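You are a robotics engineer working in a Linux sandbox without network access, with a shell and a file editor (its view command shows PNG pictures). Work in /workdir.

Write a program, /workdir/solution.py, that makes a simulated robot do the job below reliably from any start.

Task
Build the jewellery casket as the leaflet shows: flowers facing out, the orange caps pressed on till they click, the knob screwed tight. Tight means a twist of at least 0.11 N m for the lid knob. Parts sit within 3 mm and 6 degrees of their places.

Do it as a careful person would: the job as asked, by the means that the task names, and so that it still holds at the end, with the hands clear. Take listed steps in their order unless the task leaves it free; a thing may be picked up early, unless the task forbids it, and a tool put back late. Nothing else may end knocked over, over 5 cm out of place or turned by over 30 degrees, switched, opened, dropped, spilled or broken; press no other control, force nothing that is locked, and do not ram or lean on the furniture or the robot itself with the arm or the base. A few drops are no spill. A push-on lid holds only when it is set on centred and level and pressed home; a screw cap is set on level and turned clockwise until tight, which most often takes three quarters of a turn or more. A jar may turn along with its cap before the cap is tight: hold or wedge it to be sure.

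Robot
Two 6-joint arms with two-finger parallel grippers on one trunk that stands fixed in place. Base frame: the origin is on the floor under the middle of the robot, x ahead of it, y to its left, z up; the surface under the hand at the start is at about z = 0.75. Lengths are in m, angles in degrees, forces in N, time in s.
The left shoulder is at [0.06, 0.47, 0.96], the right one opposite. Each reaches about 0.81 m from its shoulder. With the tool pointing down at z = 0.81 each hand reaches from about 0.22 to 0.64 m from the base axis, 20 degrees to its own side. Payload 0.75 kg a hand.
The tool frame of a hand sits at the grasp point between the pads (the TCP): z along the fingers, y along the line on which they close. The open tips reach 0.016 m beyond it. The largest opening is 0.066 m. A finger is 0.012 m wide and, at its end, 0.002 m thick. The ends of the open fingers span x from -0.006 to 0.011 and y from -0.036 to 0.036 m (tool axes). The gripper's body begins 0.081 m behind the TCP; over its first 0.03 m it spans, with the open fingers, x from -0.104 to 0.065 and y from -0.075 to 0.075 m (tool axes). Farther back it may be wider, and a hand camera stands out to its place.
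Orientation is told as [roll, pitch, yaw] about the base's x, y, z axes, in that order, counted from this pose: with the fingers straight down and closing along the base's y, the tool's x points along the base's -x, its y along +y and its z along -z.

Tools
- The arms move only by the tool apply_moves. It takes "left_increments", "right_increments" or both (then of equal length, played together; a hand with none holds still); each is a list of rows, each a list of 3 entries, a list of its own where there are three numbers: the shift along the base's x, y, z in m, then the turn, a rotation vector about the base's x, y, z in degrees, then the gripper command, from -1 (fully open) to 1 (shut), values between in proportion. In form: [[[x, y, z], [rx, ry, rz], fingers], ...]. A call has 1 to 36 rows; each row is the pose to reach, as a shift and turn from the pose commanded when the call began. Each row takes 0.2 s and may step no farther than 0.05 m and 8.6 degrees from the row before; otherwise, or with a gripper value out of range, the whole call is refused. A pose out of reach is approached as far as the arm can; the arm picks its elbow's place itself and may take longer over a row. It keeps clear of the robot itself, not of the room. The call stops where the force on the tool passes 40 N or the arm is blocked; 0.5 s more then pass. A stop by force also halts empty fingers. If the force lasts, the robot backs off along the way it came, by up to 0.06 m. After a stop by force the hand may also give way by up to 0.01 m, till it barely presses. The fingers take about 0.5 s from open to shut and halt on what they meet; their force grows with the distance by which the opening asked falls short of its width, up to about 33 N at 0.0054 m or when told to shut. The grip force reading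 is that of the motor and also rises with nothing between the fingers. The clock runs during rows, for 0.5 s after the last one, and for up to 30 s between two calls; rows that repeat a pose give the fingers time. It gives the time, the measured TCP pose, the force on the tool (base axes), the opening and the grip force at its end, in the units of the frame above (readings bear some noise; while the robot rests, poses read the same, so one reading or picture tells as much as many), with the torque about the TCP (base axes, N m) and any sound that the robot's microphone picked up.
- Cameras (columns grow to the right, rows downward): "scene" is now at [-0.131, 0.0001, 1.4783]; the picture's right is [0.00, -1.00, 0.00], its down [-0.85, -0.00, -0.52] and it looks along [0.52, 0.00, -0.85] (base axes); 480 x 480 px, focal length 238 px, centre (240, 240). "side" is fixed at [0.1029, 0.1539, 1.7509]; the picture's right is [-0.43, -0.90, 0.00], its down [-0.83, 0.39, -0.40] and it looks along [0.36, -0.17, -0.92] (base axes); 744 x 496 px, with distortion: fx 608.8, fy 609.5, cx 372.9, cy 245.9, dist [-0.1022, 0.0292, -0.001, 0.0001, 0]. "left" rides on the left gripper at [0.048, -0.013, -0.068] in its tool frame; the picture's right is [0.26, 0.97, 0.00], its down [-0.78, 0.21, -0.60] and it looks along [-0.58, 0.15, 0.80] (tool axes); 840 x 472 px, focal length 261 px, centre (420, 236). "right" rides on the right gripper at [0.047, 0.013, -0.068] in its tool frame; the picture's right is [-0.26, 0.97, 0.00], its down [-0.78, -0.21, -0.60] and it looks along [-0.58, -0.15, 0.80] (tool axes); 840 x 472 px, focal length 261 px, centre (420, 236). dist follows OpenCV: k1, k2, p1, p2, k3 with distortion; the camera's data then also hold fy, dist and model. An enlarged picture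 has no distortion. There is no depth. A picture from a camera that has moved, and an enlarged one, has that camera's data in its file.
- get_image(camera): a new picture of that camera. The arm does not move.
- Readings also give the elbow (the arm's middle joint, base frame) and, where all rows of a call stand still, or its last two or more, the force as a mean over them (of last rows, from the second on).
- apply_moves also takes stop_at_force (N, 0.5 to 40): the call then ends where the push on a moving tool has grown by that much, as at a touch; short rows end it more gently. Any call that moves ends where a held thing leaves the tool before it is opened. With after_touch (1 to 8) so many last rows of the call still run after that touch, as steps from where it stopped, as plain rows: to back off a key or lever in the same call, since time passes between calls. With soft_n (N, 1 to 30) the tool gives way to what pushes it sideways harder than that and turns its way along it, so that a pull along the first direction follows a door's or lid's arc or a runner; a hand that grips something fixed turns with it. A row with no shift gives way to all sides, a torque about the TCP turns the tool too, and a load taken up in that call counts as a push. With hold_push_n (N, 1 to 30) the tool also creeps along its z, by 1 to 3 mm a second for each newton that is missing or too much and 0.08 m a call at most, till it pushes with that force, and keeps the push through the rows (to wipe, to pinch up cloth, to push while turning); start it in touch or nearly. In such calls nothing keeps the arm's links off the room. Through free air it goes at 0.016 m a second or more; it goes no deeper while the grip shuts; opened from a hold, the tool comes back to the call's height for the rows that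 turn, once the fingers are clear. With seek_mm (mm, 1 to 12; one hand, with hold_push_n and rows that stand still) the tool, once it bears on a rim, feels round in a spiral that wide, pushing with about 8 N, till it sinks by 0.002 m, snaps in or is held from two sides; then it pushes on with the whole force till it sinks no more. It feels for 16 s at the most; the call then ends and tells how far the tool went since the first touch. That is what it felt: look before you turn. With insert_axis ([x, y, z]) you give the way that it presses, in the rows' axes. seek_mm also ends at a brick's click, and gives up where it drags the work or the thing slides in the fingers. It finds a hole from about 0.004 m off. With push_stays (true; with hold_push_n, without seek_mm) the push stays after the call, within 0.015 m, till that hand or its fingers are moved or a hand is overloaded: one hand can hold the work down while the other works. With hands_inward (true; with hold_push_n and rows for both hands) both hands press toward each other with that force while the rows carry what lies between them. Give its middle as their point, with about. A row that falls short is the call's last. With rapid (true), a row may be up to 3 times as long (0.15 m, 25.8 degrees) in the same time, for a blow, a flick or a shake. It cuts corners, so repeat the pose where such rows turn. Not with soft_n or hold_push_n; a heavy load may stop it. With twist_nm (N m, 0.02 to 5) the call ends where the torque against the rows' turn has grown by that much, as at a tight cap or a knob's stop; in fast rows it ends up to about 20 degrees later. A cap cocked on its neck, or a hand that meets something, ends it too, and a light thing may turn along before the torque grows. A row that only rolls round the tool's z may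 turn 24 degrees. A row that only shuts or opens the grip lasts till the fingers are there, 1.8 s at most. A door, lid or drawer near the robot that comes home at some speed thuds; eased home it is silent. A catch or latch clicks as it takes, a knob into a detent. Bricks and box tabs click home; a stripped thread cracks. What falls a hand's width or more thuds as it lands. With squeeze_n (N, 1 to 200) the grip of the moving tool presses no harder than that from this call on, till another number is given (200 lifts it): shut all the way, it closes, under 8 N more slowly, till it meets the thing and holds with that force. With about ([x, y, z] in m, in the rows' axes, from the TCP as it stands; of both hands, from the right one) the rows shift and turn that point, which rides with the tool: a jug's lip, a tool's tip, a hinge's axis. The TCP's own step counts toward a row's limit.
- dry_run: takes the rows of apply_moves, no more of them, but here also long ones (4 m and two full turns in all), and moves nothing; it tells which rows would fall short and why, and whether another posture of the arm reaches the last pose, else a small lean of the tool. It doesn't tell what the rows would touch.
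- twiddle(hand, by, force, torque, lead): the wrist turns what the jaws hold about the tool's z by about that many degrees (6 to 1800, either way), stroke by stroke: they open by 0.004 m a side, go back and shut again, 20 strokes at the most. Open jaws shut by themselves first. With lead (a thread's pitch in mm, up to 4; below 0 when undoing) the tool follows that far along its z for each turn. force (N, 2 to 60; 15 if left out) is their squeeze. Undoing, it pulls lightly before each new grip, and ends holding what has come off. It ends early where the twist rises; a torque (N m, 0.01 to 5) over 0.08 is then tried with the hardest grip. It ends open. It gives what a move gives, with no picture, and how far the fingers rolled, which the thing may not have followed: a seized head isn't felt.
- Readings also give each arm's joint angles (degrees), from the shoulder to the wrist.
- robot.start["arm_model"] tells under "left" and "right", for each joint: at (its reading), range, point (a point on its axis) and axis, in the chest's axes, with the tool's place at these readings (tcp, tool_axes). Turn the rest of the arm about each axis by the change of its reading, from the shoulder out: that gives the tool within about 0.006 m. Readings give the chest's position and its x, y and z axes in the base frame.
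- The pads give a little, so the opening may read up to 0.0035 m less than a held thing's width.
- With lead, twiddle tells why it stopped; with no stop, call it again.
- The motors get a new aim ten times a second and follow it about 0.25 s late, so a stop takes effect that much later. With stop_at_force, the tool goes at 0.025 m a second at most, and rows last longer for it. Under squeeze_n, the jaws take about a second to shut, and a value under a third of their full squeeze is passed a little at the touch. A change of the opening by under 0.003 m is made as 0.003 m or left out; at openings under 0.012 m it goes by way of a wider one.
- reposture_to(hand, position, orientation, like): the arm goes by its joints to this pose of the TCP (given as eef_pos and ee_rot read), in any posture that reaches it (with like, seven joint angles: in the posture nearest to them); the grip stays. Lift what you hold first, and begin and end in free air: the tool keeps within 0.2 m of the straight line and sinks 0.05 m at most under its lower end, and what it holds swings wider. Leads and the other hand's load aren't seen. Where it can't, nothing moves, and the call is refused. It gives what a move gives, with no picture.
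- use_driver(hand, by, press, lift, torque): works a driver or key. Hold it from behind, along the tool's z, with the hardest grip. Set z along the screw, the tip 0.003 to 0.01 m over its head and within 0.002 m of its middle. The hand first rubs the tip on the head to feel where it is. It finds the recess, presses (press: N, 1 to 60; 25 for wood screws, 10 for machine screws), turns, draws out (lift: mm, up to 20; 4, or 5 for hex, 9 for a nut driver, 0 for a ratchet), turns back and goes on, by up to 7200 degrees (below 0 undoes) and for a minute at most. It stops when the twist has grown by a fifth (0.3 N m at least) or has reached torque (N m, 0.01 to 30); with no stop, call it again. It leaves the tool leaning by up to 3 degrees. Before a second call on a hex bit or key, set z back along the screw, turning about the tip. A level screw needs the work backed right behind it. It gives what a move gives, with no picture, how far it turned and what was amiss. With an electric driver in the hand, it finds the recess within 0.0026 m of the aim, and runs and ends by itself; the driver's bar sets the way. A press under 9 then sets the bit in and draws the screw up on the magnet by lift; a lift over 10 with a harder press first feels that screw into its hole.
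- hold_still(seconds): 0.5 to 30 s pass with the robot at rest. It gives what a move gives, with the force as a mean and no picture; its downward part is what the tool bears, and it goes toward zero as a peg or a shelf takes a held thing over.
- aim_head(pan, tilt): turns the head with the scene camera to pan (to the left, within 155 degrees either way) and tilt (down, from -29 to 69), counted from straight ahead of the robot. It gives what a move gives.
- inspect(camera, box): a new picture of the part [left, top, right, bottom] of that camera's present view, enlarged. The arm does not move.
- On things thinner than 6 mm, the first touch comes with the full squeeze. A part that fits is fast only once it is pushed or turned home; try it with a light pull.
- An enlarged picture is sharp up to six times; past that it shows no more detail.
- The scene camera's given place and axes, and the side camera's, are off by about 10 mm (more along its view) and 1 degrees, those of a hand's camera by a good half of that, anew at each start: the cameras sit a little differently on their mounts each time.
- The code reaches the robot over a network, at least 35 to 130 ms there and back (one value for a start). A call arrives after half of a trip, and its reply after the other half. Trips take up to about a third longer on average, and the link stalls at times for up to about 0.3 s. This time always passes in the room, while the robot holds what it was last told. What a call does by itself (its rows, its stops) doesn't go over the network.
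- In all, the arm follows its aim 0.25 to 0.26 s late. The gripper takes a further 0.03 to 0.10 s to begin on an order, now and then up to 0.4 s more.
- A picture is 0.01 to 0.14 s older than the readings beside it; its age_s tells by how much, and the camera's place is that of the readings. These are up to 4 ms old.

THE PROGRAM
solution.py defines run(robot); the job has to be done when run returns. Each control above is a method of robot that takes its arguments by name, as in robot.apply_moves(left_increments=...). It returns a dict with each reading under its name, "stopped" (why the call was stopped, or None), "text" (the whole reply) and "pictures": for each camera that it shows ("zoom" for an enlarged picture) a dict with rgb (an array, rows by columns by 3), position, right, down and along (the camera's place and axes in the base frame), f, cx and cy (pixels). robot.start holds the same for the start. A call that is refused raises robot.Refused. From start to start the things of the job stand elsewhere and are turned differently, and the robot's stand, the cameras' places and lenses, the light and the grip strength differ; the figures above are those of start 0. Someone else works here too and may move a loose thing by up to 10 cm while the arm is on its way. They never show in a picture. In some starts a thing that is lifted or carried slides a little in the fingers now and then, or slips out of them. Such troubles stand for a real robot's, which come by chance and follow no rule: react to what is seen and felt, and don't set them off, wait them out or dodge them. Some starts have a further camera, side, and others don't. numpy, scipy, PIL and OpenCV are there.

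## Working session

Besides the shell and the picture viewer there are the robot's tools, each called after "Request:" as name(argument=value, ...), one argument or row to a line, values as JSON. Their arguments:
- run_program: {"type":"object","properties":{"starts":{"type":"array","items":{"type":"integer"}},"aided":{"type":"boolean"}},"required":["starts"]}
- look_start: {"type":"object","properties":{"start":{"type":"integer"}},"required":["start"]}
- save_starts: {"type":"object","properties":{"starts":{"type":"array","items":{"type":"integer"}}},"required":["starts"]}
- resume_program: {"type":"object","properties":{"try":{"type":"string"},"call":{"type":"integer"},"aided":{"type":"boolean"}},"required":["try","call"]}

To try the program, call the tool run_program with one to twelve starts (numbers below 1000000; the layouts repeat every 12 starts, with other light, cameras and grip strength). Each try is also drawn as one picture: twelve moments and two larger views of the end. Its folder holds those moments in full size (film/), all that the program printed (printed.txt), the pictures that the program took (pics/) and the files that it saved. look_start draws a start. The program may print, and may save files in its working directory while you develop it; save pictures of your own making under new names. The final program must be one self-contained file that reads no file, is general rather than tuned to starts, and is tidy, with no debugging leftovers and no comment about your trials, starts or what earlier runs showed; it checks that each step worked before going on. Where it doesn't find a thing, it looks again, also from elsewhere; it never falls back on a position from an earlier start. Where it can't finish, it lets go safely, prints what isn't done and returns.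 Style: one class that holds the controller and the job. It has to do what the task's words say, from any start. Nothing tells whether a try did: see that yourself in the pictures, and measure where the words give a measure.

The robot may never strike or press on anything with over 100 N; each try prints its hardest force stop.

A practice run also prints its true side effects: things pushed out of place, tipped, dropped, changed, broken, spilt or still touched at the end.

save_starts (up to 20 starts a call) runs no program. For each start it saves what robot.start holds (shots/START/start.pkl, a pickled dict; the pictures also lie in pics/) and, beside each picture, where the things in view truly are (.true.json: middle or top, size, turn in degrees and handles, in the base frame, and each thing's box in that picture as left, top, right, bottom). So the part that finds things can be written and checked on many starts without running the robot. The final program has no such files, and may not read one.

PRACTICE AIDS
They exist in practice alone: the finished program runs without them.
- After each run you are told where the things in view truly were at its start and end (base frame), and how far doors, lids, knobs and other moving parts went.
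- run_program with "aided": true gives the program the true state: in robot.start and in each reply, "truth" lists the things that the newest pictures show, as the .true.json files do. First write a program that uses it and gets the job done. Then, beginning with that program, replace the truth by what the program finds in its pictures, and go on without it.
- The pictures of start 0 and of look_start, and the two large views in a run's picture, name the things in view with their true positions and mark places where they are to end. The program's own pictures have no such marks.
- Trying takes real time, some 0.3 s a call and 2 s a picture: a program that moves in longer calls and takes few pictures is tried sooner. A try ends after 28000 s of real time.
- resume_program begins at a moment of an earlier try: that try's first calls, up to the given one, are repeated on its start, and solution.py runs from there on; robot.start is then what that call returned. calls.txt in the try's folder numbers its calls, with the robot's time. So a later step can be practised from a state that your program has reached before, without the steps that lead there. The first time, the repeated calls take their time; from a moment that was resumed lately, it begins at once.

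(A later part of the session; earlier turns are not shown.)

```bash
cd /workdir/dev; cat src/d_job.py
```

```text
class Unfinished(Exception):
    """The job cannot be carried on."""


class Setback(Exception):
    """A step did not work and has to be tried anew."""


class CasketBuilder:
    """Holds what is believed about the arms and the parts, moves the arms and does the job.

    The arms' readings are a few degrees off, so a Kalman filter keeps the board's place (x, y, z, yaw), the frame's play
    in its jig (x, y, yaw) and both arms' joint offsets, and corrects them with every picture from a hand.
    """

    def __init__(self, robot):
        self.robot, self.rng, self.heard, self.astray = robot, np.random.default_rng(0), '', True
        self.belief = np.r_[480.0, 100, 758, np.zeros(16)]
        self.cov = np.diag(np.r_[12, 12, 3, 1.5, 0.5, 0.5, 0.3, [1.5, 1.5, 1.5, 2.5, 2.5, 3] * 2] ** 2)
        self.arms = [Bag(name=name, side=side, shoulder=pose((60, 470 * side, 960)), slots=np.arange(6) + first, opening=OPEN,
                         trim=np.zeros((3, 6)), aim=None, load=None, leg=None, seen=np.zeros(6))
                     for name, side, first in (('left', 1, 7), ('right', -1, 13))]
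        self.read(robot.start)
        for arm in self.arms:
            arm.mount = inv(arm.shoulder @ chain(arm.q)[6]) @ self.as_view(robot.start['pictures'][arm.name]).T
        self.things = [Bag(kind=KINDS[name], T=pose((x, y, 0)), seat=None, sure=True) for name, x, y in RACKS]
        self.decoys, self.outlook = [], None

    # What is believed

    def read(self, reply):
        for arm in self.arms:
            turn = Rotation.from_euler('xyz', reply[arm.name + '_ee_rot'], degrees=True).as_rotvec(degrees=True)
            arm.q = solve(inv(arm.shoulder) @ pose(np.array(reply[arm.name + '_eef_pos']) * 1000, turn) @ DOWN)[0]
            arm.gap = reply[arm.name + '_finger_gap'] * 1000
        self.heard += str(reply.get('heard', ''))
        return reply

    def base(self, arm):
        return inv(pose(self.belief[:3], self.belief[3] * Z)) @ arm.shoulder

    def nearest(self, y):
        return self.arms[int(self.belief[1] + y < 0)]

    def joints(self, arm):
        return arm.q + self.belief[arm.slots]

    def tool(self, arm):
        return self.base(arm) @ chain(self.joints(arm))[6]

    def frame(self):
        return pose((*self.belief[4:6], 0), self.belief[6] * Z)

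    def place(self, thing):
        """A thing's pose; its T counts from the tool that holds it, from the frame once it is fitted, else from the board."""
        for arm in self.arms:
            if arm.load is thing:
                return self.tool(arm) @ thing.T
        return thing.T if thing.seat is None else self.frame() @ thing.T

    def solids(self, things):
        return [s for thing in things for s in moved(thing.kind.solids, self.place(thing))]

    def resting(self, but=None):
        return [thing for thing in self.things if thing is not but and all(arm.load is not thing for arm in self.arms)]

    def scenery(self, but=None):
        return BOARD + moved(FRAME, self.frame()) + self.solids(self.resting(but))

    def landmarks(self, but=None):
        """The solids of the resting things whose places are known to a millimetre, and those of the others."""
        known, unsure = [], []
        for thing in self.resting():
            (known if thing is not but and thing.sure and (thing.kind.style == 'plate' or thing.seat is not None) else unsure).append(thing)
        return [Bag(**{**vars(s), 'doubt': 1.0}) for s in self.solids(known)], self.solids(unsure)

    def loose(self, kind):
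        return [thing for thing in self.resting() if thing.kind is kind and thing.seat is None]

    def free_seats(self, kind):
        return [S for S in kind.seats if not any(t.kind is kind and t.seat is not None and np.allclose(t.seat[:3, 3], S[:3, 3]) for t in self.things)]

    def host(self, kind):
        return next((thing for thing in self.things if thing.kind.name == kind.host), None)

    def target(self, kind, seat):
        """Where a seat truly is, as the part that it is on has some play."""
        host = self.host(kind)
        if host is None:
            return self.frame() @ seat
        point = np.r_[seat[:2, 3], max(seat[2, 3], CROSS + 10)]
        return self.frame() @ pose((carry(host.T @ inv(host.seat), point) - point) * [1, 1, 0]) @ seat

    # Looking

    @staticmethod
    def as_view(picture):
        image = picture['rgb'].astype(np.float32)
        right, along = unit(np.array([picture['right'], picture['along']], float))
        T = axes(np.array(picture['position']) * 1000, unit(right - along * (right @ along)), along)
        return Bag(image=image, size=np.array(image.shape[1::-1]), f=picture['f'], c=np.array([picture['cx'], picture['cy']]) - 0.5,
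                   T=T, up=T[2, :3], gradients={}, hand=[], fingers=[], whole=None)

    def picture(self, camera, region=None):
        reply = self.robot.get_image(camera=camera) if region is None else self.robot.inspect(camera=camera, box=region)
        view = self.as_view(reply['pictures'][camera if region is None else 'zoom'])
        view.camera = camera
        return view

    def fit(self, view, solids, T, cov, others, enough=0.5, tries=3, spacing=6):
        """The best of a few fits of a body expected at T (camera's axes), or the first that finds enough of its edges."""
        best = None
        for _ in range(tries):
            found = fit(view, solids, T, cov, others, self.rng, spacing)
            best = found if best is None or found.share > best.share else best
            if best.share >= enough:
                break
        return best

    def overview(self):
        """An enlarged picture of the whole board from the head, with the camera's pose fitted to the board."""
        self.read(self.robot.aim_head(pan=float(np.degrees(np.arctan2(self.belief[1], self.belief[0] + 90))), tilt=52))
        wide, scenery = self.picture('scene'), self.scenery()
        if self.astray:
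            self.belief[:4] = self.find_board(wide, scenery)
        site = pose(self.belief[:3], self.belief[3] * Z)
        uv = project(wide, carry(inv(wide.T) @ site, list(product((-230, 160), (-450, 450), (0,)))))
        size = min(np.ptp(uv, axis=0).max(), wide.size.min() - 1)
        corner = np.clip((uv.min(0) + uv.max(0) - size) / 2, 0, wide.size - size - 1)
        view = self.picture('scene', [int(v) for v in (*corner, *(corner.astype(int) + int(size)))])
        T = inv(view.T) @ site
        balance(view, moved(scenery, T))
        found = self.fit(view, scenery, T, spread(12, 1.5) + spread(5, 0.7, inv(T)), [], spacing=4)
        if found.share < 0.25:
            self.lose_board()
        self.outlook, view.T, view.whole = view.T @ found.T, inv(found.T), wide
        return view

    def glance(self, arm, point):
        """An enlarged picture from the head of the arm's work at the point, with the camera's pose fitted to the scenery, or None."""
        wide = self.picture('scene')
        head, wide.T, wide.gain = wide.T, inv(self.outlook) @ wide.T, 1
        view, T = self.enlarge(wide, point, 0), inv(wide.T)
        limb = moved(arm_solids(self.joints(arm), arm.gap, arm.mount[:3, 3]), self.base(arm))
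        rough, unsure = self.landmarks()
        fixed, others = BOARD + moved(FRAME, self.frame()) + rough, moved(unsure + limb + self.solids([arm.load]), T)
        balance(view, moved(fixed, T) + others)
        found = self.fit(view, fixed, T, spread(6, 0.3, pose(point)), others, 0.6, spacing=4)
        if found.share < 0.4 or found.count < 80:
            return None
        self.outlook, view.T, view.fingers = head @ found.T, inv(found.T), moved(limb, found.T)
        return view

    def find_board(self, view, scenery):
        """The board's x, y, z and yaw at which its colours agree best with the picture's."""
        T = inv(view.T) @ pose(self.belief[:3])
        pixels = lattice(view, 2)
        depth, which, _, colour = cast(view, moved(scenery, T), pixels)
        keep = (which > 0) | ((which == 0) & (self.rng.random(len(which)) < 0.25))
        points = carry(inv(T), rays(view, pixels[keep]) * depth[keep, None])
        wanted = (colour[keep] - colour[keep].mean(0)) @ OPPONENT.T
        colours = cv2.GaussianBlur(view.image @ OPPONENT.T, (0, 0), 1.2)

        def agreement(site):
            uv = project(view, carry(inv(view.T) @ pose(site[:3], site[3] * Z), points))
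            seen = colours[tuple(np.clip(uv.round().astype(int), 0, view.size - 1).T[::-1])]
            return (seen * wanted).sum() / np.linalg.norm(seen - seen.mean(0))

        best = max(product(range(340, 660, 12), range(-200, 340, 12), (758,), range(-20, 21, 10)), key=agreement)
        return max((best + np.array(step) for step in product(range(-12, 13, 4), range(-12, 13, 4), (0,), range(-8, 9, 2))), key=agreement)

    def lose_board(self):
        self.astray = True
        self.cov[:4, :4] += np.diag([12, 12, 2, 1.5]) ** 2 * (self.cov[0, 0] < 100)
        raise Setback('the board is not where it was')

    def find_mount(self, arm):
        """Finds where the camera sits on the hand from the outline of the fingers. Tells whether it did."""
        view = self.picture(arm.name)
        view.image, view.up = np.minimum(view.image.max(2, keepdims=True), 140).repeat(3, 2), np.zeros(3)
        fingers, T = finger_solids(arm.gap), inv(arm.mount)
        cov = spread((4, 4, 8), 0.4, arm.mount)
        for _ in range(4):
            found = self.fit(view, fingers[:4], T, cov, moved(fingers[4:], T), 0.8)
            T, cov = found.T, spread((2, 2, 4), 0.3, arm.mount)
        if found.share > 0.55:
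            arm.mount = inv(T)
        return found.share > 0.55

    def register(self, view, arm, solids, others, origin, slack=0):
        """Fits solids that stand at origin() to a hand's picture and, if they are found, corrects the belief. Gives the fit.

        slack is how far the board may have been pushed.
        """
        prior, doubt = self.belief.copy(), self.cov + np.diag(np.r_[1, 1, 0, 0.12, np.zeros(15)] * slack) ** 2

        def expected(belief):
            self.belief = belief
            T = inv(self.tool(arm) @ arm.mount) @ origin()
            self.belief = prior
            return T

        T = expected(prior)
        H = np.array([twist(inv(T) @ expected(prior + step)) for step in np.eye(len(prior)) * 0.01]).T * 100
        cov = H @ doubt @ H.T + spread(0.05, 0.02)
        found = self.fit(view, solids, T, cov, moved(others, T @ inv(origin())) + view.hand, 0.45)
        found.taken = found.share > 0.45 and found.count > 60 if slack else found.share > 0.3 and found.count > 14
        if found.taken:
            gain, belief = doubt @ H.T @ inv(cov), prior
            for _ in range(3):
                belief = prior + gain @ (twist(inv(expected(belief)) @ found.T) + H @ (belief - prior))
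            self.belief, self.cov = belief, doubt - gain @ (cov - found.cov) @ gain.T
        return found

    def look(self, arm, but=None, close=False):
        """A picture from a hand, by which the belief is corrected; close: for work on the frame, which may have shifted."""
        self.read(self.robot.hold_still(seconds=0.5))
        view = self.picture(arm.name)
        travelled = min(np.abs(arm.q - arm.seen).max() / 25, 1)
        self.cov[arm.slots, arm.slots] += np.array([0.08, 0.08, 0.1, 0.22, 0.22, 0.22]) ** 2 * (0.08 + travelled)
        arm.seen = arm.q
        T = inv(self.tool(arm) @ arm.mount)
        view.up, view.fingers = T[:3, 2], moved(finger_solids(arm.gap), inv(arm.mount))
        view.hand = view.fingers + (moved(self.solids([arm.load]), T) if arm.load else [])
        fixed, (rough, unsure) = BOARD + moved(FRAME, self.frame()), self.landmarks(but)
        balance(view, moved(fixed + rough + unsure, T) + view.hand)
        for slack in (0, 8):
            found = self.register(view, arm, fixed + rough, unsure, lambda: np.eye(4), slack)
            if found.taken:
                break
        if found.share < 0.22 and len(found.marks.points) > 200:
            self.lose_board()
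        if close:
            self.cov[4:7, 4:7] += np.diag([0.4, 0.4, 0.2]) ** 2
            self.register(view, arm, FRAME, BOARD + rough + unsure, self.frame)
        view.T, view.located = self.tool(arm) @ arm.mount, found.taken
        return view

    def enlarge(self, view, point, radius):
        """An enlarged part of a view, taken while its camera has not moved, that shows the ball about the point."""
        whole, point = view.whole or view, carry(inv(view.T), point)
        half = whole.size / whole.size[1] * np.clip(radius * whole.f / max(point[2], 1), whole.size[1] / 10, whole.size[1] / 2 - 1)
        corner = np.clip(project(whole, point) - half, 0, whole.size - 2 * half - 1)
        zoom = self.picture(view.camera, [int(v) for v in (*corner, *(corner + 2 * half))])
        return Bag(**{**vars(view), 'image': zoom.image * view.gain, 'size': zoom.size, 'f': zoom.f, 'c': zoom.c, 'gradients': {}})

    def measure(self, view, thing, *spreads, share=0.45):
        """Corrects a thing's pose within the first of some growing spreads that explains the picture. Gives the fit, or None."""
        T, best = inv(view.T) @ self.place(thing), Bag(share=-1)
        others = moved(self.scenery(thing)[1:], inv(view.T)) + (view.fingers if any(arm.load is thing for arm in self.arms) else view.hand)
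        for cov in spreads:
            if best.share < 0.72:
                found = self.fit(view, thing.kind.solids, T, cov, others, 0.65, spacing=3)
                best = found if found.share > best.share + 0.08 else best
        if best.share < share or best.count < 10:
            return None
        thing.T = thing.T @ inv(T) @ best.T
        return best

    # Finding

    @staticmethod
    def middle(thing):
        return carry(thing.T, Z * thing.kind.height / 2)

    @staticmethod
    def ground(view, pixels, height):
        """Where the pixels' rays are so high over the board or, beside it, over the table."""
        ray = rays(view, pixels) @ view.T[:3, :3].T
        on = [view.T[:3, 3] + ray * ((height + z - view.T[2, 3]) / np.minimum(ray[:, 2:], -1e-3)) for z in (0, TABLE)]
        return on[0] if (np.abs(on[0].mean(0)[:2] - [-45, 0]) < [158, 373]).all() else on[1]

    def sight(self, view, kind, but=None):
        """Rough poses of the loose caps, knobs or lids in a view that are not yet known, the likeliest first."""
        taken = cover(view, moved(self.solids(self.resting(but)) + SURROUNDINGS[1:2], inv(view.T)) + view.hand, 1)
        found = []
        for hull in patches(tinted(view.image, kind.tint) & ~taken, 2):
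            points = self.ground(view, hull, 15 if kind.style == 'lid' else kind.height / 2)
            (x, y), sides, yaw = cv2.minAreaRect(np.float32(points[:, :2]))
            if kind.style == 'lid':
                T, size = pose((x, y, 10), Z * (yaw + 90 * (sides[0] > sides[1]))), np.prod(sides) / (143 * 93)
            else:
                T = pose((x, y, points[0, 2] - kind.height / 2))
< truncated lines 284-811 >
... meets at the pose mouth, and on by the steps; all count from the seat."""
        kind, points = arm.load.kind, [step.point for step in steps]
        for attempt in range(6):
            self.steer(arm, lifted(self.target(kind, seat) @ mouth, 7), speed=5)
            self.check_load(arm)
            T = self.target(kind, seat) @ pose(self.rng.normal(0, 0.1 * attempt, 3) * [1, 1, 0])
            self.line_up(arm, T @ mouth, points, 2, within)
            if all(self.lower(arm, T @ step.T, step) for step in steps):
                self.check_load(arm)
                if (carry(self.place(arm.load), points) - carry(T @ steps[-1].T, points))[:, 2].max() < 2.5:
                    return
            self.steer(arm, lifted(self.place(arm.load), 12), speed=5, free=False)
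        raise Setback(f'the {kind.name} does not go in')

    def set_down(self, arm, T):
        """Puts the held thing down on the board."""
        thing = arm.load
        self.visit(arm, lifted(T, 30) @ inv(thing.T))
        self.see_load(arm)
        self.steer(arm, lifted(T, 7), speed=8)
        self.steer(arm, lifted(T, 3), hold=3)
        self.lower(arm, lifted(T, -14), stage(np.eye(4)), 4, 0)
        self.move(arm, self.tool(arm), free=False)
        self.release(arm)
        if thing.kind.style == 'barrel':
            middle, axis = self.middle(thing), thing.T[:3, 2]
            thing.T = grounded(thing.kind, along(middle, Z if axis[2] > 0.9 else unit(axis * [1, 1, 0])) @ pose(-Z * thing.kind.height / 2))
        else:
            thing.T, thing.sure = pose((thing.T - T)[:3, 3] * [1, 1, 0]) @ T, T[2, 2] > 0.9

    def withdraw(self, arm):
        """Takes a hand straight up from its work, and puts down what it holds."""
        self.check_grip(arm)
        if arm.load is None:
            if arm.aim is not None and self.tool(arm)[2, 3] < 130:
                self.move(arm, lifted(self.tool(arm), 45))
            return
        self.raise_load(arm)
        spots, arm.leg.seat = np.array(self.spots(arm.load)), None
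        k = self.easiest(arm, spots @ inv(arm.load.T), 5.0 * (spots[:, 2, 2] < 0.999), hand_balls(arm.leg.girth + 14, arm.mount[:3, 3]), -2)
        if k is None:
            raise Unfinished(f'there is no place to put the {arm.load.kind.name} down')
        self.set_down(arm, spots[k])

    # Fitting

    def slide_in(self, arm, seat):
        """Slides the held plate into its seat, one lower corner ahead of the other."""
        kind, drop = arm.load.kind, arm.leg.drop
        end = np.sign(inv(arm.load.T)[1, 0])
        first, second = Y * end * kind.half, -Y * end * kind.half

        def at(*place):
            return slanted(kind, end, *place)

        def sink(height, stride):
            self.lower(arm, self.target(kind, seat) @ at(height), stage(np.eye(4), ways=(X, Y)), stride)
            if self.place(arm.load)[2, 3] > max(height + 1, FLOOR + 16):
                raise Setback(f'the {kind.name} is stuck')

        inward, within, ways = (1.5, (0.3, 0.7), (X,)) if kind.painted else (2.2, 0.8, (Y,))
        self.visit(arm, self.target(kind, seat) @ at(RIM + 22, SLANT, inward) @ inv(arm.load.T))
        self.check_load(arm)
        self.enter(arm, seat, at(RIM, SLANT, inward), within, stage(at(RIM - 4, SLANT, inward), first, ways),
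                   *[stage(at(RIM - depth, slant, -1.5), second, ways, first if kind.painted else None)
                     for depth, slant in ((4, 6.5), (4.5, 5), (5, 3.5), (6, 2))])
        if kind.name == 'long divider':
            sink(RAIL + 12, 7)
            first, second = first * 0.87, second * 0.87
            self.enter(arm, seat, at(RAIL, 2.5), (0.3, 1), stage(at(RAIL - 2.5, 2.5), first), stage(at(FLOOR + 1), second, pivot=first))
        elif kind.name == 'short divider':
            self.line_up(arm, self.target(kind, seat) @ at(SHELF), [np.zeros(3)], 2, 0.4)
            sink(SHELF - 4, 2)
            sink(CROSS + 10, 5)
            self.enter(arm, seat, at(CROSS), (0.35, 0.35), stage(at(CROSS - 5), ways=(X, Y)))
        sink(FLOOR + drop + 7, 6)
        self.lower(arm, self.target(kind, seat) @ at(FLOOR + drop), stage(np.eye(4)), 3, 1)

    def press(self, arm, point, forces):
        """Presses the point of the tool straight down with one force after the other until a snap is heard, and eases off."""
        start, last = self.tool(arm), 0
        for force in (*forces, -4):
            if force > 0 and 'snap' in self.heard:
                continue
            q = self.angles(arm, lifted(start, min(carry(self.tool(arm), point)[2] - carry(start, point)[2], 0)))
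            give = levers(chain(q), carry(chain(q)[6], point)) @ -Z / STIFFNESS
            stopped = self.play(arm, [q] * 4, push=np.outer(np.interp(range(4), (-1, 2), (last, force)), give), free=False)['stopped']
            last = force
            if stopped:
                break

    def tamp(self, arm, thing):
        """Presses on the middle of a thing's top with the tips of the shut fingers."""
        kind, top = thing.kind, carry(self.place(thing), Z * thing.kind.height)
        ways = list(product(range(0, 360, 15), range(-45, 46, 5)))
        tips = np.array([(3.2 - 4.9 * np.sign(lean), 0, 16.5) for _, lean in ways])
        tools = np.array([pinch(top, 0, *way) @ pose((3.2, 0, 16.5) - tip) for way, tip in zip(ways, tips)])
        k = self.easiest(arm, tools, np.array([(lean / 30) ** 2 for _, lean in ways]), hand_balls(SHUT, arm.mount[:3, 3]), 1.5, thing)
        if k is not None:
            self.visit(arm, lifted(tools[k], 25), SHUT)
            self.look(arm, thing, close=True)
            self.settle(arm, lifted(tools[k], 3), speed=6)
            self.move(arm, lifted(tools[k], -1), speed=2, free=False)
            self.press(arm, tips[k], range(8, 35, 4) if kind.name == 'cap' else (3, 6))
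            self.move(arm, lifted(tools[k], 45), speed=8, opening=OPEN / 2)

    def set_on(self, arm, seat):
        """Sets the held cap or knob on its pin."""
        thing, kind = arm.load, arm.load.kind
        self.visit(arm, lifted(self.target(kind, seat), kind.pin + 18) @ inv(thing.T))
        self.check_load(arm)
        for attempt in range(7):
            self.steer(arm, lifted(self.target(kind, seat), kind.pin + 6), speed=5)
            self.check_load(arm)
            T = self.target(kind, seat) @ pose(turn=Z * 135 * attempt) @ pose(X * 0.9 * (attempt > 1)) @ pose(turn=-Z * 135 * attempt)
            self.line_up(arm, lifted(T, kind.pin), [np.zeros(3)], 1.5, 0.7)
            for height in (kind.pin - 0.5, kind.pin - 2.5, 3):
                self.steer(arm, lifted(T, height), speed=2.5, free=False)
            for force in (0.4, 0.7, 0):
                self.check_grip(arm)
                miss = self.place(thing)[:3, 3] - T[:3, 3]
                if np.hypot(*miss[:2]) < 3 and miss[2] < 5.8:
                    return
                if force:
                    self.sway(arm, lifted(T, 3.5), stage(T, ways=(X, Y)), force)
        raise Setback(f'the {kind.name} does not go on')

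    def press_on(self, arm, seat):
        """Sets the held cap on its peg and presses until it clicks."""
        self.set_on(arm, seat)
        self.press(arm, arm.load.T[:3, 3], range(8, 35, 4))

    def lay_in(self, arm, seat):
        """Lays the held lid between the panels."""
        kind = arm.load.kind
        self.visit(arm, lifted(self.target(kind, seat), 45) @ inv(arm.load.T))
        self.check_load(arm)
        corners = [(x, y, 0) for x in (-40, 40) for y in (-65, 65)]
        self.enter(arm, seat, pose(Z * (RIM - SHELF)), 0.6, *[stage(pose(Z * 2), point, (X, Y)) for point in [np.zeros(3)] + corners])
        self.lower(arm, self.target(kind, seat), stage(np.eye(4)), patience=0)

    def sweeps(self, arm, knob, grip):
        """How far the arm can turn the knob clockwise, for each start round its axis from the grip on."""
        tools = self.place(knob) @ np.array([pose(turn=-Z * angle) @ grip for angle in range(0, 360, 15)])
        balls, solids = hand_balls(knob.kind.width + 22, arm.mount[:3, 3]), self.scenery(knob) + SURROUNDINGS
        able = [cost < 7 and clearance(carry_balls(T, balls), solids) > 2 for T, cost in zip(tools, self.strain(arm, tools))]
        return [15 * max(np.argmin([*np.roll(able, -k)[:17], False]) - 1, 0) for k in range(len(tools))]

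    def turn(self, arm, T, grip, start, end, **options):
        """Turns the hand clockwise about the z of T from one angle to another. Gives the angle reached and the twist against it."""
        tools = np.array([T @ pose(turn=-Z * angle) @ grip for angle in np.linspace(start, end, int(abs(end - start) / 8.01) + 2)])
        reply = self.play(arm, self.angles(arm, tools[[*range(1, len(tools)), -1]]), free=False, **options)
        tool = self.tool(arm)
        if reply['stopped']:
            return end - twist(tool @ inv(tools[-1]))[5], 0.11
        return end, reply[arm.name + '_moment'] @ tool[:3, 2] / tool[2, 2]

    def tighten(self, knob):
        """Turns the knob stroke by stroke, in small steps once it resists, until it bears a twist well over that asked for.

        Should the fingers slip short of that twist, a lower one that lasts will do.
        """
        kind, wide, twists = knob.kind, knob.kind.width + 22, [0] * 6
        ways = [(sweep - 1.25 * abs(lean), arm, pinch(Z * kind.height / 2, 3, -15 * k, lean), sweep) for arm in self.arms
                for lean in range(-40, 41, 5) for k, sweep in enumerate(self.sweeps(arm, knob, pinch(Z * kind.height / 2, 3, 0, lean)))]
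        _, arm, grip, sweep = max(ways, key=lambda way: way[0])
        self.visit(arm, lifted(self.place(knob) @ grip, 30), wide)
        for _ in range(2200 // max(sweep, 45)):
            view = self.look(arm, knob, close=True)
            if not self.measure(view, knob, spread(1, 0.3), spread(4, 0.3)):
                self.lose(knob)
            knob.T = pose(knob.T[:3, 3] - knob.seat[:3, 3]) @ knob.seat
            T, angle, tight = self.place(knob), 0, False
            self.settle(arm, T @ grip, 1.6, speed=6)
            self.grip(arm, SHUT)
            while angle < sweep and not tight and self.holds(arm, kind.width):
                step, options = (2.5, {}) if max(twists[-4:]) > 0.1 else (48, {'twist_nm': 0.1})
                angle, felt = self.turn(arm, lifted(T, -2.5), grip, angle, min(angle + step, sweep), **options)
                twists.append(felt)
                tight = felt > TIGHT or min(twists[-6:]) > 0.16
            self.grip(arm, wide)
            if tight:
                self.move(arm, lifted(self.tool(arm), 45), speed=10)
                return arm
            self.turn(arm, T, grip, angle, 0)
        raise Unfinished('the knob does not get tight')

    def misfit(self, view, thing):
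        """How far a thing is seen to be from its seat, as a twist, or None if it is not seen there."""
        thing.T = thing.seat.copy()
        if not self.measure(view, thing, spread((0.7, 1, 2), (1, 1.5, 0.4)), spread((2, 2, 8), (4, 4, 2))):
            return None
        miss = twist(inv(thing.seat) @ thing.T)
        thing.T = lifted(thing.T, max(-miss[2], 0))
        return np.abs(twist(inv(thing.seat) @ thing.T))

    def secure(self, thing):
        """Sees that a thing that was let go in its seat is home, and turns or presses it home where that is needed."""
        kind = thing.kind
        arm = self.tighten(thing) if kind.name == 'knob' else thing.arm
        for attempt in range(4):
            miss = self.misfit(self.look(arm, thing, close=True), thing)
            centred = miss is not None and miss[:2].max() < 2.5
            thing.sure = centred and miss[2] < 3 and miss[3:].max() < 4.5 and (kind.name != 'cap' or 'snap' in self.heard)
            if thing.sure or attempt == 3:
                break
            if attempt and centred and kind.name not in ('lid', 'knob'):
                self.tamp(arm, thing)
            else:
                self.watch(arm, carry(self.place(thing), Z * kind.height), 80 + 25 * attempt)
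        if thing.sure:
            return
        if kind.name == 'knob':
            raise Unfinished('the knob is tight, but it or the lid is not seen to be in its place')
        if miss is None:
            self.lose(thing)
        thing.T, thing.seat = self.place(thing), None
        raise Setback(f'the {kind.name} is not home')

    # The job

    def fit_part(self, kind):
        """Brings a part of a kind to that free seat which is hardest to get to."""
        if not self.loose(kind):
            self.search(kind)
        legs = [(self.best_leg(kind, seat), seat) for seat in self.free_seats(kind)]
        leg, seat = max(legs, key=lambda pair: pair[0].cost if pair[0] else -1)
        for _ in range(12):
            if leg is None:
                break
            if self.pick(leg):
                if leg.seat is None:
                    self.set_down(leg.arm, leg.to)
                else:
                    self.heard = ''
                    {'cap': self.press_on, 'lid': self.lay_in, 'knob': self.set_on}.get(kind.name, self.slide_in)(leg.arm, leg.seat)
                    return self.release(leg.arm, leg.seat)
            leg = self.best_leg(kind, seat)
        for thing in self.loose(kind):
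            if not thing.sure:
                self.lose(thing)
        raise Setback(f'a {kind.name} cannot be taken to its seat')

    def open_steps(self):
        """The kinds of parts that are not yet all home, in the leaflet's order."""
        return [kind for kind in KINDS.values() if sum(t.kind is kind and t.seat is not None and t.sure for t in self.things) < len(kind.seats)]

    def build(self):
        """Takes the leaflet's steps in their order; after a setback it clears the hands, looks round and goes on."""
        setbacks = Counter()
        while True:
            try:
                for arm in self.arms:
                    self.withdraw(arm)
                self.survey()
                while self.open_steps():
                    fresh = next((thing for thing in self.things if thing.seat is not None and not thing.sure), None)
                    if fresh:
                        self.secure(fresh)
                    else:
                        self.fit_part(self.open_steps()[0])
                return
            except (Setback, self.robot.Refused) as setback:
                setbacks[sum(thing.seat is not None and thing.sure for thing in self.things)] += 1
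                if max(setbacks.values()) > 9:
                    raise Unfinished(setback)

    def work(self):
        try:
            self.build()
        except Unfinished as trouble:
            print(f'Stopped because {trouble}. Not done:', ', '.join(kind.name for kind in self.open_steps()))
        for step, arm in product((self.withdraw, self.park), self.arms):
            with suppress(Setback, Unfinished, self.robot.Refused):
                step(arm)


def run(robot):
    CasketBuilder(robot).work()
```

```bash
cd /workdir/dev; sed -n 283,560p src/d_job.py
```

```text
                T = pose((x, y, points[0, 2] - kind.height / 2))
                size = cv2.contourArea(hull) / cover(view, moved(kind.solids, inv(view.T) @ T)).sum().clip(1)
            if -228 < x < 200 and abs(y) < 480 and 0.3 < size < 2.4:
                found.append((abs(np.log(size)) + 0.5 * (T[2, 3] < 0), T))
        return [T for _, T in sorted(found, key=lambda pair: pair[0])]

    def guess_plate(self, view, kind, scenery, votes, depth):
        """Rough poses in which a plate could rest (in a rack, upright, leaning, flat) and would fill a patch of the votes."""
        def cells(points):
            return np.clip((points[..., :2] + [300, 500]) / 2, 0, [299, 499]).astype(np.int32)

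        relief = np.full((500, 300), TABLE, np.float32)
        for solid in sorted(scenery, key=lambda solid: solid.corners[:, 2].max()):
            cv2.fillConvexPoly(relief, cv2.convexHull(cells(solid.corners)), solid.corners[:, 2].max())
        reliefs, size = np.dstack([relief, cv2.dilate(relief, np.ones((5, 5)))]), np.array([0, kind.half, kind.height / 2])
        sheet = np.array(list(product((0,), np.linspace(-1, 1, 13), np.linspace(-1, 1, 9)))) * size
        sides = np.array([[(0, s * t, s), (0, s, s * t)] for s in (-1, 1) for t in np.linspace(-0.7, 0.7, 5)]).transpose(1, 0, 2)
        probes, ways = np.vstack([sheet[::2] * 0.8, sides.reshape(-1, 3) * (size + 8)]), circle(8)

        def rate(tries):
            """The merits and the heights of tries (x, y and three angles) that are dropped onto the scenery."""
            turns, places = Rotation.from_euler('xyz', tries[:, 2:], degrees=True).as_matrix().transpose(0, 2, 1), tries[:, None, :3] * [1, 1, 0]
            points = sheet @ turns
            under, near = reliefs[tuple(cells(points + places).T[::-1])].T - points[..., 2]
            places[:, 0, 2] = under.max(1)
            support = np.where((near > places[..., 2] - 3)[..., None], points @ ways.T, -99).max(1).min(1)
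            places[:, 0, 2] += 2.5 * np.abs(turns[:, 0, 2])
            seen = carry(inv(view.T), probes @ turns + places)
            at = tuple(np.clip(project(view, seen) // 2 + 1, 0, view.size // 2 + 1).astype(int).T[::-1])
            inside, around = np.split(np.pad(votes, 1)[at] * (seen[..., 2].T < np.pad(depth, 1)[at] + 6), [-20])
            return inside.mean(0) - 0.6 * around.clip(0).reshape(4, 5, -1).mean(1).max(0) + 0.02 * np.minimum(support + 2, 0), places[:, 0]

        ray = rays(view, lattice(view, 2)[self.rng.permutation(np.flatnonzero(votes == 1))]) @ view.T[:3, :3].T
        spots = view.T[:3, 3] + ray * ((self.rng.uniform(0, 50, len(ray)) - view.T[2, 3]) / np.minimum(ray[:, 2], -1e-3))[:, None]
        spots = np.resize(spots[(np.abs(spots[:, :2] + [20, 0]) < [180, 430]).all(1), :2], (5000, 2))
        families = [(np.array([(x, y, 0, 0, 0) for _, x, y in RACKS] * 20), (0, 10, 0, 0, 0))]
        for roll, jitter in ((0, (8, 8, 0, 0, 10)), (-45, (8, 8, 3, 14, 10)), (45, (8, 8, 3, 14, 10)), (90, (8, 8, 3, 4, 10))):
            families.append((np.c_[spots, np.tile((0, roll), (5000, 1)), self.rng.uniform(0, 180, 5000)], jitter))
        guesses = []
        for tries, jitter in families:
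            for scale in (1, 0.7, 0.5, 0.35, 0.2, 0.1):
                tries = np.vstack([tries[:1], tries + self.rng.normal(0, scale * np.array(jitter), tries.shape)])
                merits, places = rate(tries)
                tries, place = tries[np.argsort(-merits)[:120]].repeat(10, 0), places[merits.argmax()]
            T = pose(place, Rotation.from_euler('xyz', tries[0, 2:], degrees=True).as_rotvec(degrees=True)) @ pose(-size * Z)
            cov = spread(np.r_[jitter[:2], 1] / 2 + 0.2, (0.1, 0.1, jitter[4] / 2 + 0.2), inv(T) @ pose(place))
            if merits.max() > 0.2 and place[0] > -200:
                guesses.append((T, cov + spread(0, (jitter[2] + 0.2, jitter[3] / 2 + 1, 0), pose(size * Z))))
        return guesses

    def sight_plate(self, view, kind, but=None):
        """The poses of a plate that explain the edges and a patch of its colours which nothing known does, the likeliest first."""
        def coloured(image):
            return cv2.morphologyEx(np.uint8(tinted(image, kind.tint) | tinted(image, WOOD_TINT)), cv2.MORPH_CLOSE, np.ones((3, 3))) > 0

        camera, scenery, middle = inv(view.T), self.scenery(but), Z * kind.height / 2
        others, pixels, seen = moved(scenery, camera) + view.hand, lattice(view, 2), coloured(view.image[1::2, 1::2])
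        depth, _, _, expected = (values.reshape(*seen.shape, -1).squeeze() for values in cast(view, others, pixels))
        votes, fits = np.where(seen, np.where(coloured(expected), 0.3, 1), -1), []
        for guess, cov in self.guess_plate(view, kind, scenery, votes, depth):
            zoom = self.enlarge(view, carry(guess, middle), kind.half + 25)
            for turn in (0, 180) if kind.painted or guess[2, 2] < 0.9 else (0,):
                found = self.fit(zoom, kind.solids, camera @ guess @ about(middle, turn * (Z if kind.painted else X)), cov, others[1:], 0.8, spacing=4)
                filled = votes[cast(view, moved(kind.solids, found.T), pixels)[0].reshape(seen.shape) < depth + 3].sum()
                nearer = [view.T @ pose(-unit(carry(found.T, middle)) * step) @ found.T for step in range(0, 25, 3)]
                clear = [T for T in nearer if clearance(carry_balls(T, kind.balls), scenery + SURROUNDINGS[:1]) > -3]
                if found.share > 0.55 and filled > 0 and clear:
                    fits.append((found.share + 0.08 * upright(clear[0]), filled, clear[0]))
        most = max([filled for _, filled, _ in fits], default=1)
        return [T for _, _, T in sorted(fits, key=lambda fit: -fit[0] - 0.5 * fit[1] / most)]

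    def gather(self, view, kind):
        """Adds what a view shows of the missing parts of a kind."""
        missing = len(self.free_seats(kind)) - len(self.loose(kind))
        poses = (self.sight_plate if kind.style == 'plate' else self.sight)(view, kind) if missing else []
        poses = [T for T in poses if all(np.linalg.norm(T[:2, 3] - decoy[:2]) > 15 for decoy in self.decoys)]
        self.things += [Bag(kind=kind, T=T, seat=None, sure=False) for T in poses[:missing]]
        for thing in self.loose(kind):
            if kind.style == 'lid':
                self.measure(view, thing, spread((4, 4, 3), (4, 4, 3)), share=0.3)
                self.face_lid(view, thing)
            elif kind.style == 'plate':
                self.straighten(view, thing)

    def survey(self):
        """Looks from the head for the loose parts, and finds the board and calibrates the hands if that is due."""
        for arm in self.arms:
            self.park(arm)
        view = self.overview()
        self.things = [thing for thing in self.things if thing.kind.style == 'plate' or thing.seat is not None]
        for kind in sorted(KINDS.values(), key=lambda kind: ('lid', 'barrel', 'plate').index(kind.style)):
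            self.gather(view, kind)
        for arm in self.arms * self.astray:
            if not any(self.watch(arm, (-20, 70 * arm.side, 20), distance) and self.find_mount(arm) and self.look(arm).located
                       for distance in (190, 150, 170)):
                raise Setback(f'the {arm.name} hand is not calibrated')
        self.astray = False
        for thing in self.resting():
            arm = self.nearest(thing.T[1, 3])
            if thing.kind.style == 'plate' and thing.seat is None and not thing.sure and self.watch(arm, self.middle(thing), 130):
                self.locate(arm, thing)

    def search(self, kind):
        """Looks for a missing part from the head, and then with the hands from place to place."""
        self.survey()
        for y, x in product((-330, -120, 120, 330), (-120, 80)):
            arm = self.nearest(y)
            if not self.loose(kind) and self.watch(arm, (x, y, 0), 170):
                self.gather(self.look(arm), kind)
        if not self.loose(kind):
            if not self.decoys:
                raise Unfinished(f'a {kind.name} is nowhere to be seen')
            self.decoys = []
            raise Setback(f'a {kind.name} is not found')

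    def lose(self, thing):
        """Forgets a thing that is not where it was believed to be."""
        self.things = [other for other in self.things if other is not thing]
        if not thing.sure and thing.seat is None:
            self.decoys.append(thing.T[:3, 3])
        raise Setback(f'the {thing.kind.name} is not where it was')

    @staticmethod
    def face_lid(view, thing):
        """Turns the lid's pose by half a turn if the pink petals are on its other side."""
        petals = np.array([(-11 + x, y + side, 5) for x in (-5, 0, 5) for y in (-36, 44) for side in (-2, 2)])
        pink = [(sample(view, carry(inv(view.T) @ thing.T, petals * [s, s, 1])) @ [1, -2, 1]).mean() for s in (1, -1)]
        if pink[1] > pink[0]:
            thing.T = thing.T @ pose(turn=180 * Z)

    def straighten(self, view, thing):
        """Takes a plate that is about upright on the board to stand there squarely, and a panel's flowers to be where they are seen."""
        if not thing.sure and upright(thing.T):
            thing.T, thing.sure = axes(self.middle(thing) * [1, 1, 0], unit(thing.T[:3, 0] * [1, 1, 0]), Z), True
        kind, T = thing.kind, inv(view.T) @ thing.T
        points = carry(T, list(product((0,), np.linspace(-0.8, 0.8, 15) * kind.half, np.linspace(0.2, 0.8, 5) * kind.height)))
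        uv = project(view, points)
        _, which, face, _ = cast(view, moved(kind.solids, T) + moved(self.scenery(thing), inv(view.T)) + view.hand, uv)
        shown = (which == 0) & (face < 3) & (face != 1) & ((uv > 0) & (uv < view.size)).all(1)
        paint, wood = (tinted(sample(view, points)[None], tint)[0][shown].sum() for tint in (kind.tint, WOOD_TINT))
        if kind.painted and (wood > 10 + 4 * paint if T[:3, 0] @ T[:3, 3] > 0 else paint > 10 + wood / 2):
            thing.T = thing.T @ pose(turn=180 * Z)

    def orient(self, view, thing):
        """Finds how a cap or the knob lies from an enlarged view. Tells whether it is there; it is sure if one of its ends was seen."""
        kind, middle, camera = thing.kind, self.middle(thing), inv(view.T)
        others, sightline = moved(self.scenery(thing), camera) + view.hand, along(middle, unit(view.T[:3, 3] - middle))

        def attempt(axis, depth, turn):
            T = along(middle, axis) @ pose(-Z * kind.height / 2)
            cov = spread((1.5, 1.5, depth), 0, inv(T) @ sightline) + spread(0, (turn, turn, 0.1), pose(Z * kind.height / 2))
            found = self.fit(view, kind.solids, camera @ T, cov, others, 0.8, 2, 4)
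            found.facing = -unit(carry(found.T, Z * kind.height / 2)) @ found.T[:3, 2]
            end = Z * kind.height * (found.facing > 0)
            inner, outer = (np.median(sample(view, carry(found.T, circle(24) * r + end)).max(1)) for r in (0.6 * kind.bore, 0.8 * kind.rim))
            found.share -= 0.3 * (abs(found.facing) > 0.45 and (inner < 0.75 * outer) != (found.facing < 0))
            return found

        best = attempt(thing.T[:3, 2], 1.2, 2)
        around = [(sightline @ pose(turn=Z * yaw) @ pose(turn=Y * tilt))[:3, 2]
                  for tilt, step in ((0, 360), (25, 60), (50, 36), (75, 30)) for yaw in range(0, 360, step)]
        for axis, end in product([Z, *around], (1, -1)):
            if best.share < 0.85:
                best = max(best, attempt(axis * end, 4, 9), key=lambda found: found.share)
        if best.share < 0.6:
            return False
        T, plain = view.T @ best.T, abs(best.facing) > 0.45
        axis = T[:3, 2] * (1 if plain else np.sign(T[:3, 2] @ thing.T[:3, 2]))
        thing.sure = plain or (thing.sure and axis @ thing.T[:3, 2] > 0.9)
        thing.T = along(carry(T, Z * kind.height / 2), Z * np.sign(axis[2]) if abs(axis[2]) > 0.985 else axis) @ pose(-Z * kind.height / 2)
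        return True

    def locate(self, arm, thing):
        """Looks for a loose thing from the hand, near where it is believed to be."""
        view, kind = self.look(arm, thing), thing.kind
        if kind.style == 'barrel':
            near = sorted(self.sight(view, kind, thing), key=lambda T: np.linalg.norm(T[:2, 3] - self.middle(thing)[:2]))
            if near:
                thing.T = pose((near[0][:3, 3] - self.middle(thing)) * [1, 1, 0]) @ thing.T
            found = near and self.orient(self.enlarge(view, self.middle(thing), 1.3 * kind.width), thing)
        elif kind.style == 'lid':
            found = self.measure(view, thing, spread((4, 4, 3), (4, 4, 2)))
            self.face_lid(view, thing)
        else:
            loosely = spread(3, 3, pose(Z * kind.height / 2))
            found = self.measure(view, thing, spread((2, 3, 0.3), (0.1, 1, 1.5)) if thing.sure else loosely, share=0.5 if thing.sure else 0.7)
            for T in [] if found else self.sight_plate(view, kind, thing)[:1]:
                thing.T, thing.sure, found = T, False, True
            if found and not thing.sure:
                self.straighten(view, thing)
        if not found:
            self.lose(thing)

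    # Moving

    def play(self, arm, path, opening=None, push=None, free=True, **options):
        """Leads the joints along a path, allowing for their sag and friction; push adds to the angles asked for."""
        arm.opening = arm.opening if opening is None else min(opening, OPEN)
        at, side, run, aims = self.joints(arm), np.zeros(6, int), np.zeros(6), []
        for k, q in enumerate(path):
            way = np.sign(q - at).astype(int)
            goes = (np.abs(q - at) > 0.03 + 0.15 * FRICTION) | ((way == side) & (way != 0))
            run = np.where(goes, np.abs(q - at) + run * (way == side), run)
            at, side = np.where(goes, q, at), np.where(goes, way, side)
            bent = sag(at)
            asked = at - self.belief[arm.slots] - bent + (FRICTION + 0.47 * np.abs(bent)) * side + arm.trim[side, range(6)]
            aims += between(aims[-1] if aims else arm.aim, arm.shoulder @ chain(asked + (0 if push is None else push[k]))[6], 48, 8.4)
        for first in range(0, len(aims), 36):
            rows = [[((T[:3, 3] - arm.aim[:3, 3]) / 1000).tolist(), twist(T @ inv(arm.aim))[3:].tolist(), 1 - 2 * arm.opening / OPEN]
                    for T in aims[first:first + 36]]
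            reply = self.read(self.robot.apply_moves(**{arm.name + '_increments': rows}, **options))
            arm.aim = aims[first + len(rows) - 1]
            if reply['stopped'] or 'out of reach' in reply['text']:
                with suppress(self.robot.Refused):
                    self.restart(arm, chain(arm.q - sag(arm.q))[6])
                self.check_grip(arm)
                return reply
        if free:
            arm.trim[side, range(6)] += 0.15 * np.clip(at - self.joints(arm), -0.5, 0.5) * (run > 0.1)
        return reply

    def restart(self, arm, T):
        """Sends the arm to a pose from its shoulder, as it reads, so that it is known what the arm was last asked for."""
        arm.aim = arm.shoulder @ T
        turn = Rotation.from_matrix((arm.aim @ DOWN)[:3, :3]).as_euler('xyz', degrees=True)
        self.read(self.robot.reposture_to(hand=arm.name, position=(arm.aim[:3, 3] / 1000).tolist(), orientation=turn.tolist()))

    def angles(self, arm, T):
        return solve(inv(self.base(arm)) @ T)[0]

    def strain(self, arm, tools):
        return strain(inv(self.base(arm)) @ tools, self.belief[arm.slots])

    def move(self, arm, T, speed=12, hold=1, **more):
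        """Moves the tool straight to T, by about speed mm a row."""
        start = self.tool(arm)
        count = steps(start, T, speed, 3.5)
        shares = list(ease(np.arange(1, count + 1) / count)) + [1] * hold
        return self.play(arm, [self.angles(arm, blend(start, T, s)) for s in shares], **more)

    def settle(self, arm, T, within=1.0, tries=3, **more):
        """Moves the tool to T and corrects until the readings put the fingertips within so many mm of it."""
        for _ in range(tries):
            self.move(arm, T, **more)
            tips = [(x, 0, 16) for x in (-40, 40)]
            if np.abs((carry(self.tool(arm), tips) - carry(T, tips)) * [1, 1, 0.6]).max() < within:
                break

    def bulk(self, arm, opening):
        balls = hand_balls(opening, arm.mount[:3, 3])
        return np.vstack([balls, carry_balls(arm.load.T, arm.load.kind.balls)]) if arm.load else balls

    def travel(self, arm, goal, opening=None):
        """Swings the arm to the joint angles goal, raising its shoulder on the way as far as is needed to keep clear."""
        if (np.abs(goal - self.belief[arm.slots] - MIDWAY) > LEEWAY + 15).any():
            raise Setback(f'the {arm.name} arm cannot reach its work')
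        start, base = self.joints(arm), self.base(arm)
        balls, solids = self.bulk(arm, max(arm.gap, opening or 0)), self.scenery() + SURROUNDINGS
        t = np.linspace(0, 1, 41)
        best = None
        for lift in (0, 4, 8, 13, 19, 26):
            path = start + np.outer(ease(t * 1.4 - 0.2) if lift else t, goal - start)
            path[:, 1] -= lift * ease(t * 4) * ease(4 - t * 4)
            poses = [base @ chain(q)[6] for q in path]
            room = np.array([clearance(carry_balls(T, balls), solids) for T in poses])
            spare = (room - np.minimum(np.minimum(room[0] + 100 * t, room[-1] + 100 * (1 - t)) - 3, 25)).min()
            if best is None or spare > best[0]:
                best = spare, path, poses
            if spare > 0:
                break
        _, path, poses = best
        strides = np.abs([twist(inv(a) @ b) for a, b in zip(poses, poses[1:])]).reshape(-1, 2, 3)
        clock = np.r_[0, np.maximum((np.linalg.norm(strides, axis=2) / [28, 6]).max(1), np.abs(np.diff(path, axis=0)).max(1) / 9).cumsum()]
        count = int(np.ceil(clock[-1])) + 3
        pace = np.minimum(np.minimum(np.arange(1, count + 1) / 2, np.arange(count, 0, -1) / 3.5), 1).cumsum()
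        rows = np.array([np.interp(pace / pace[-1] * clock[-1], clock, column) for column in path.T]).T
        if self.play(arm, [*rows, goal], opening)['stopped'] or np.linalg.norm((self.tool(arm) - poses[-1])[:3, 3]) > 18:
            raise Setback(f'the {arm.name} arm is blocked')
```

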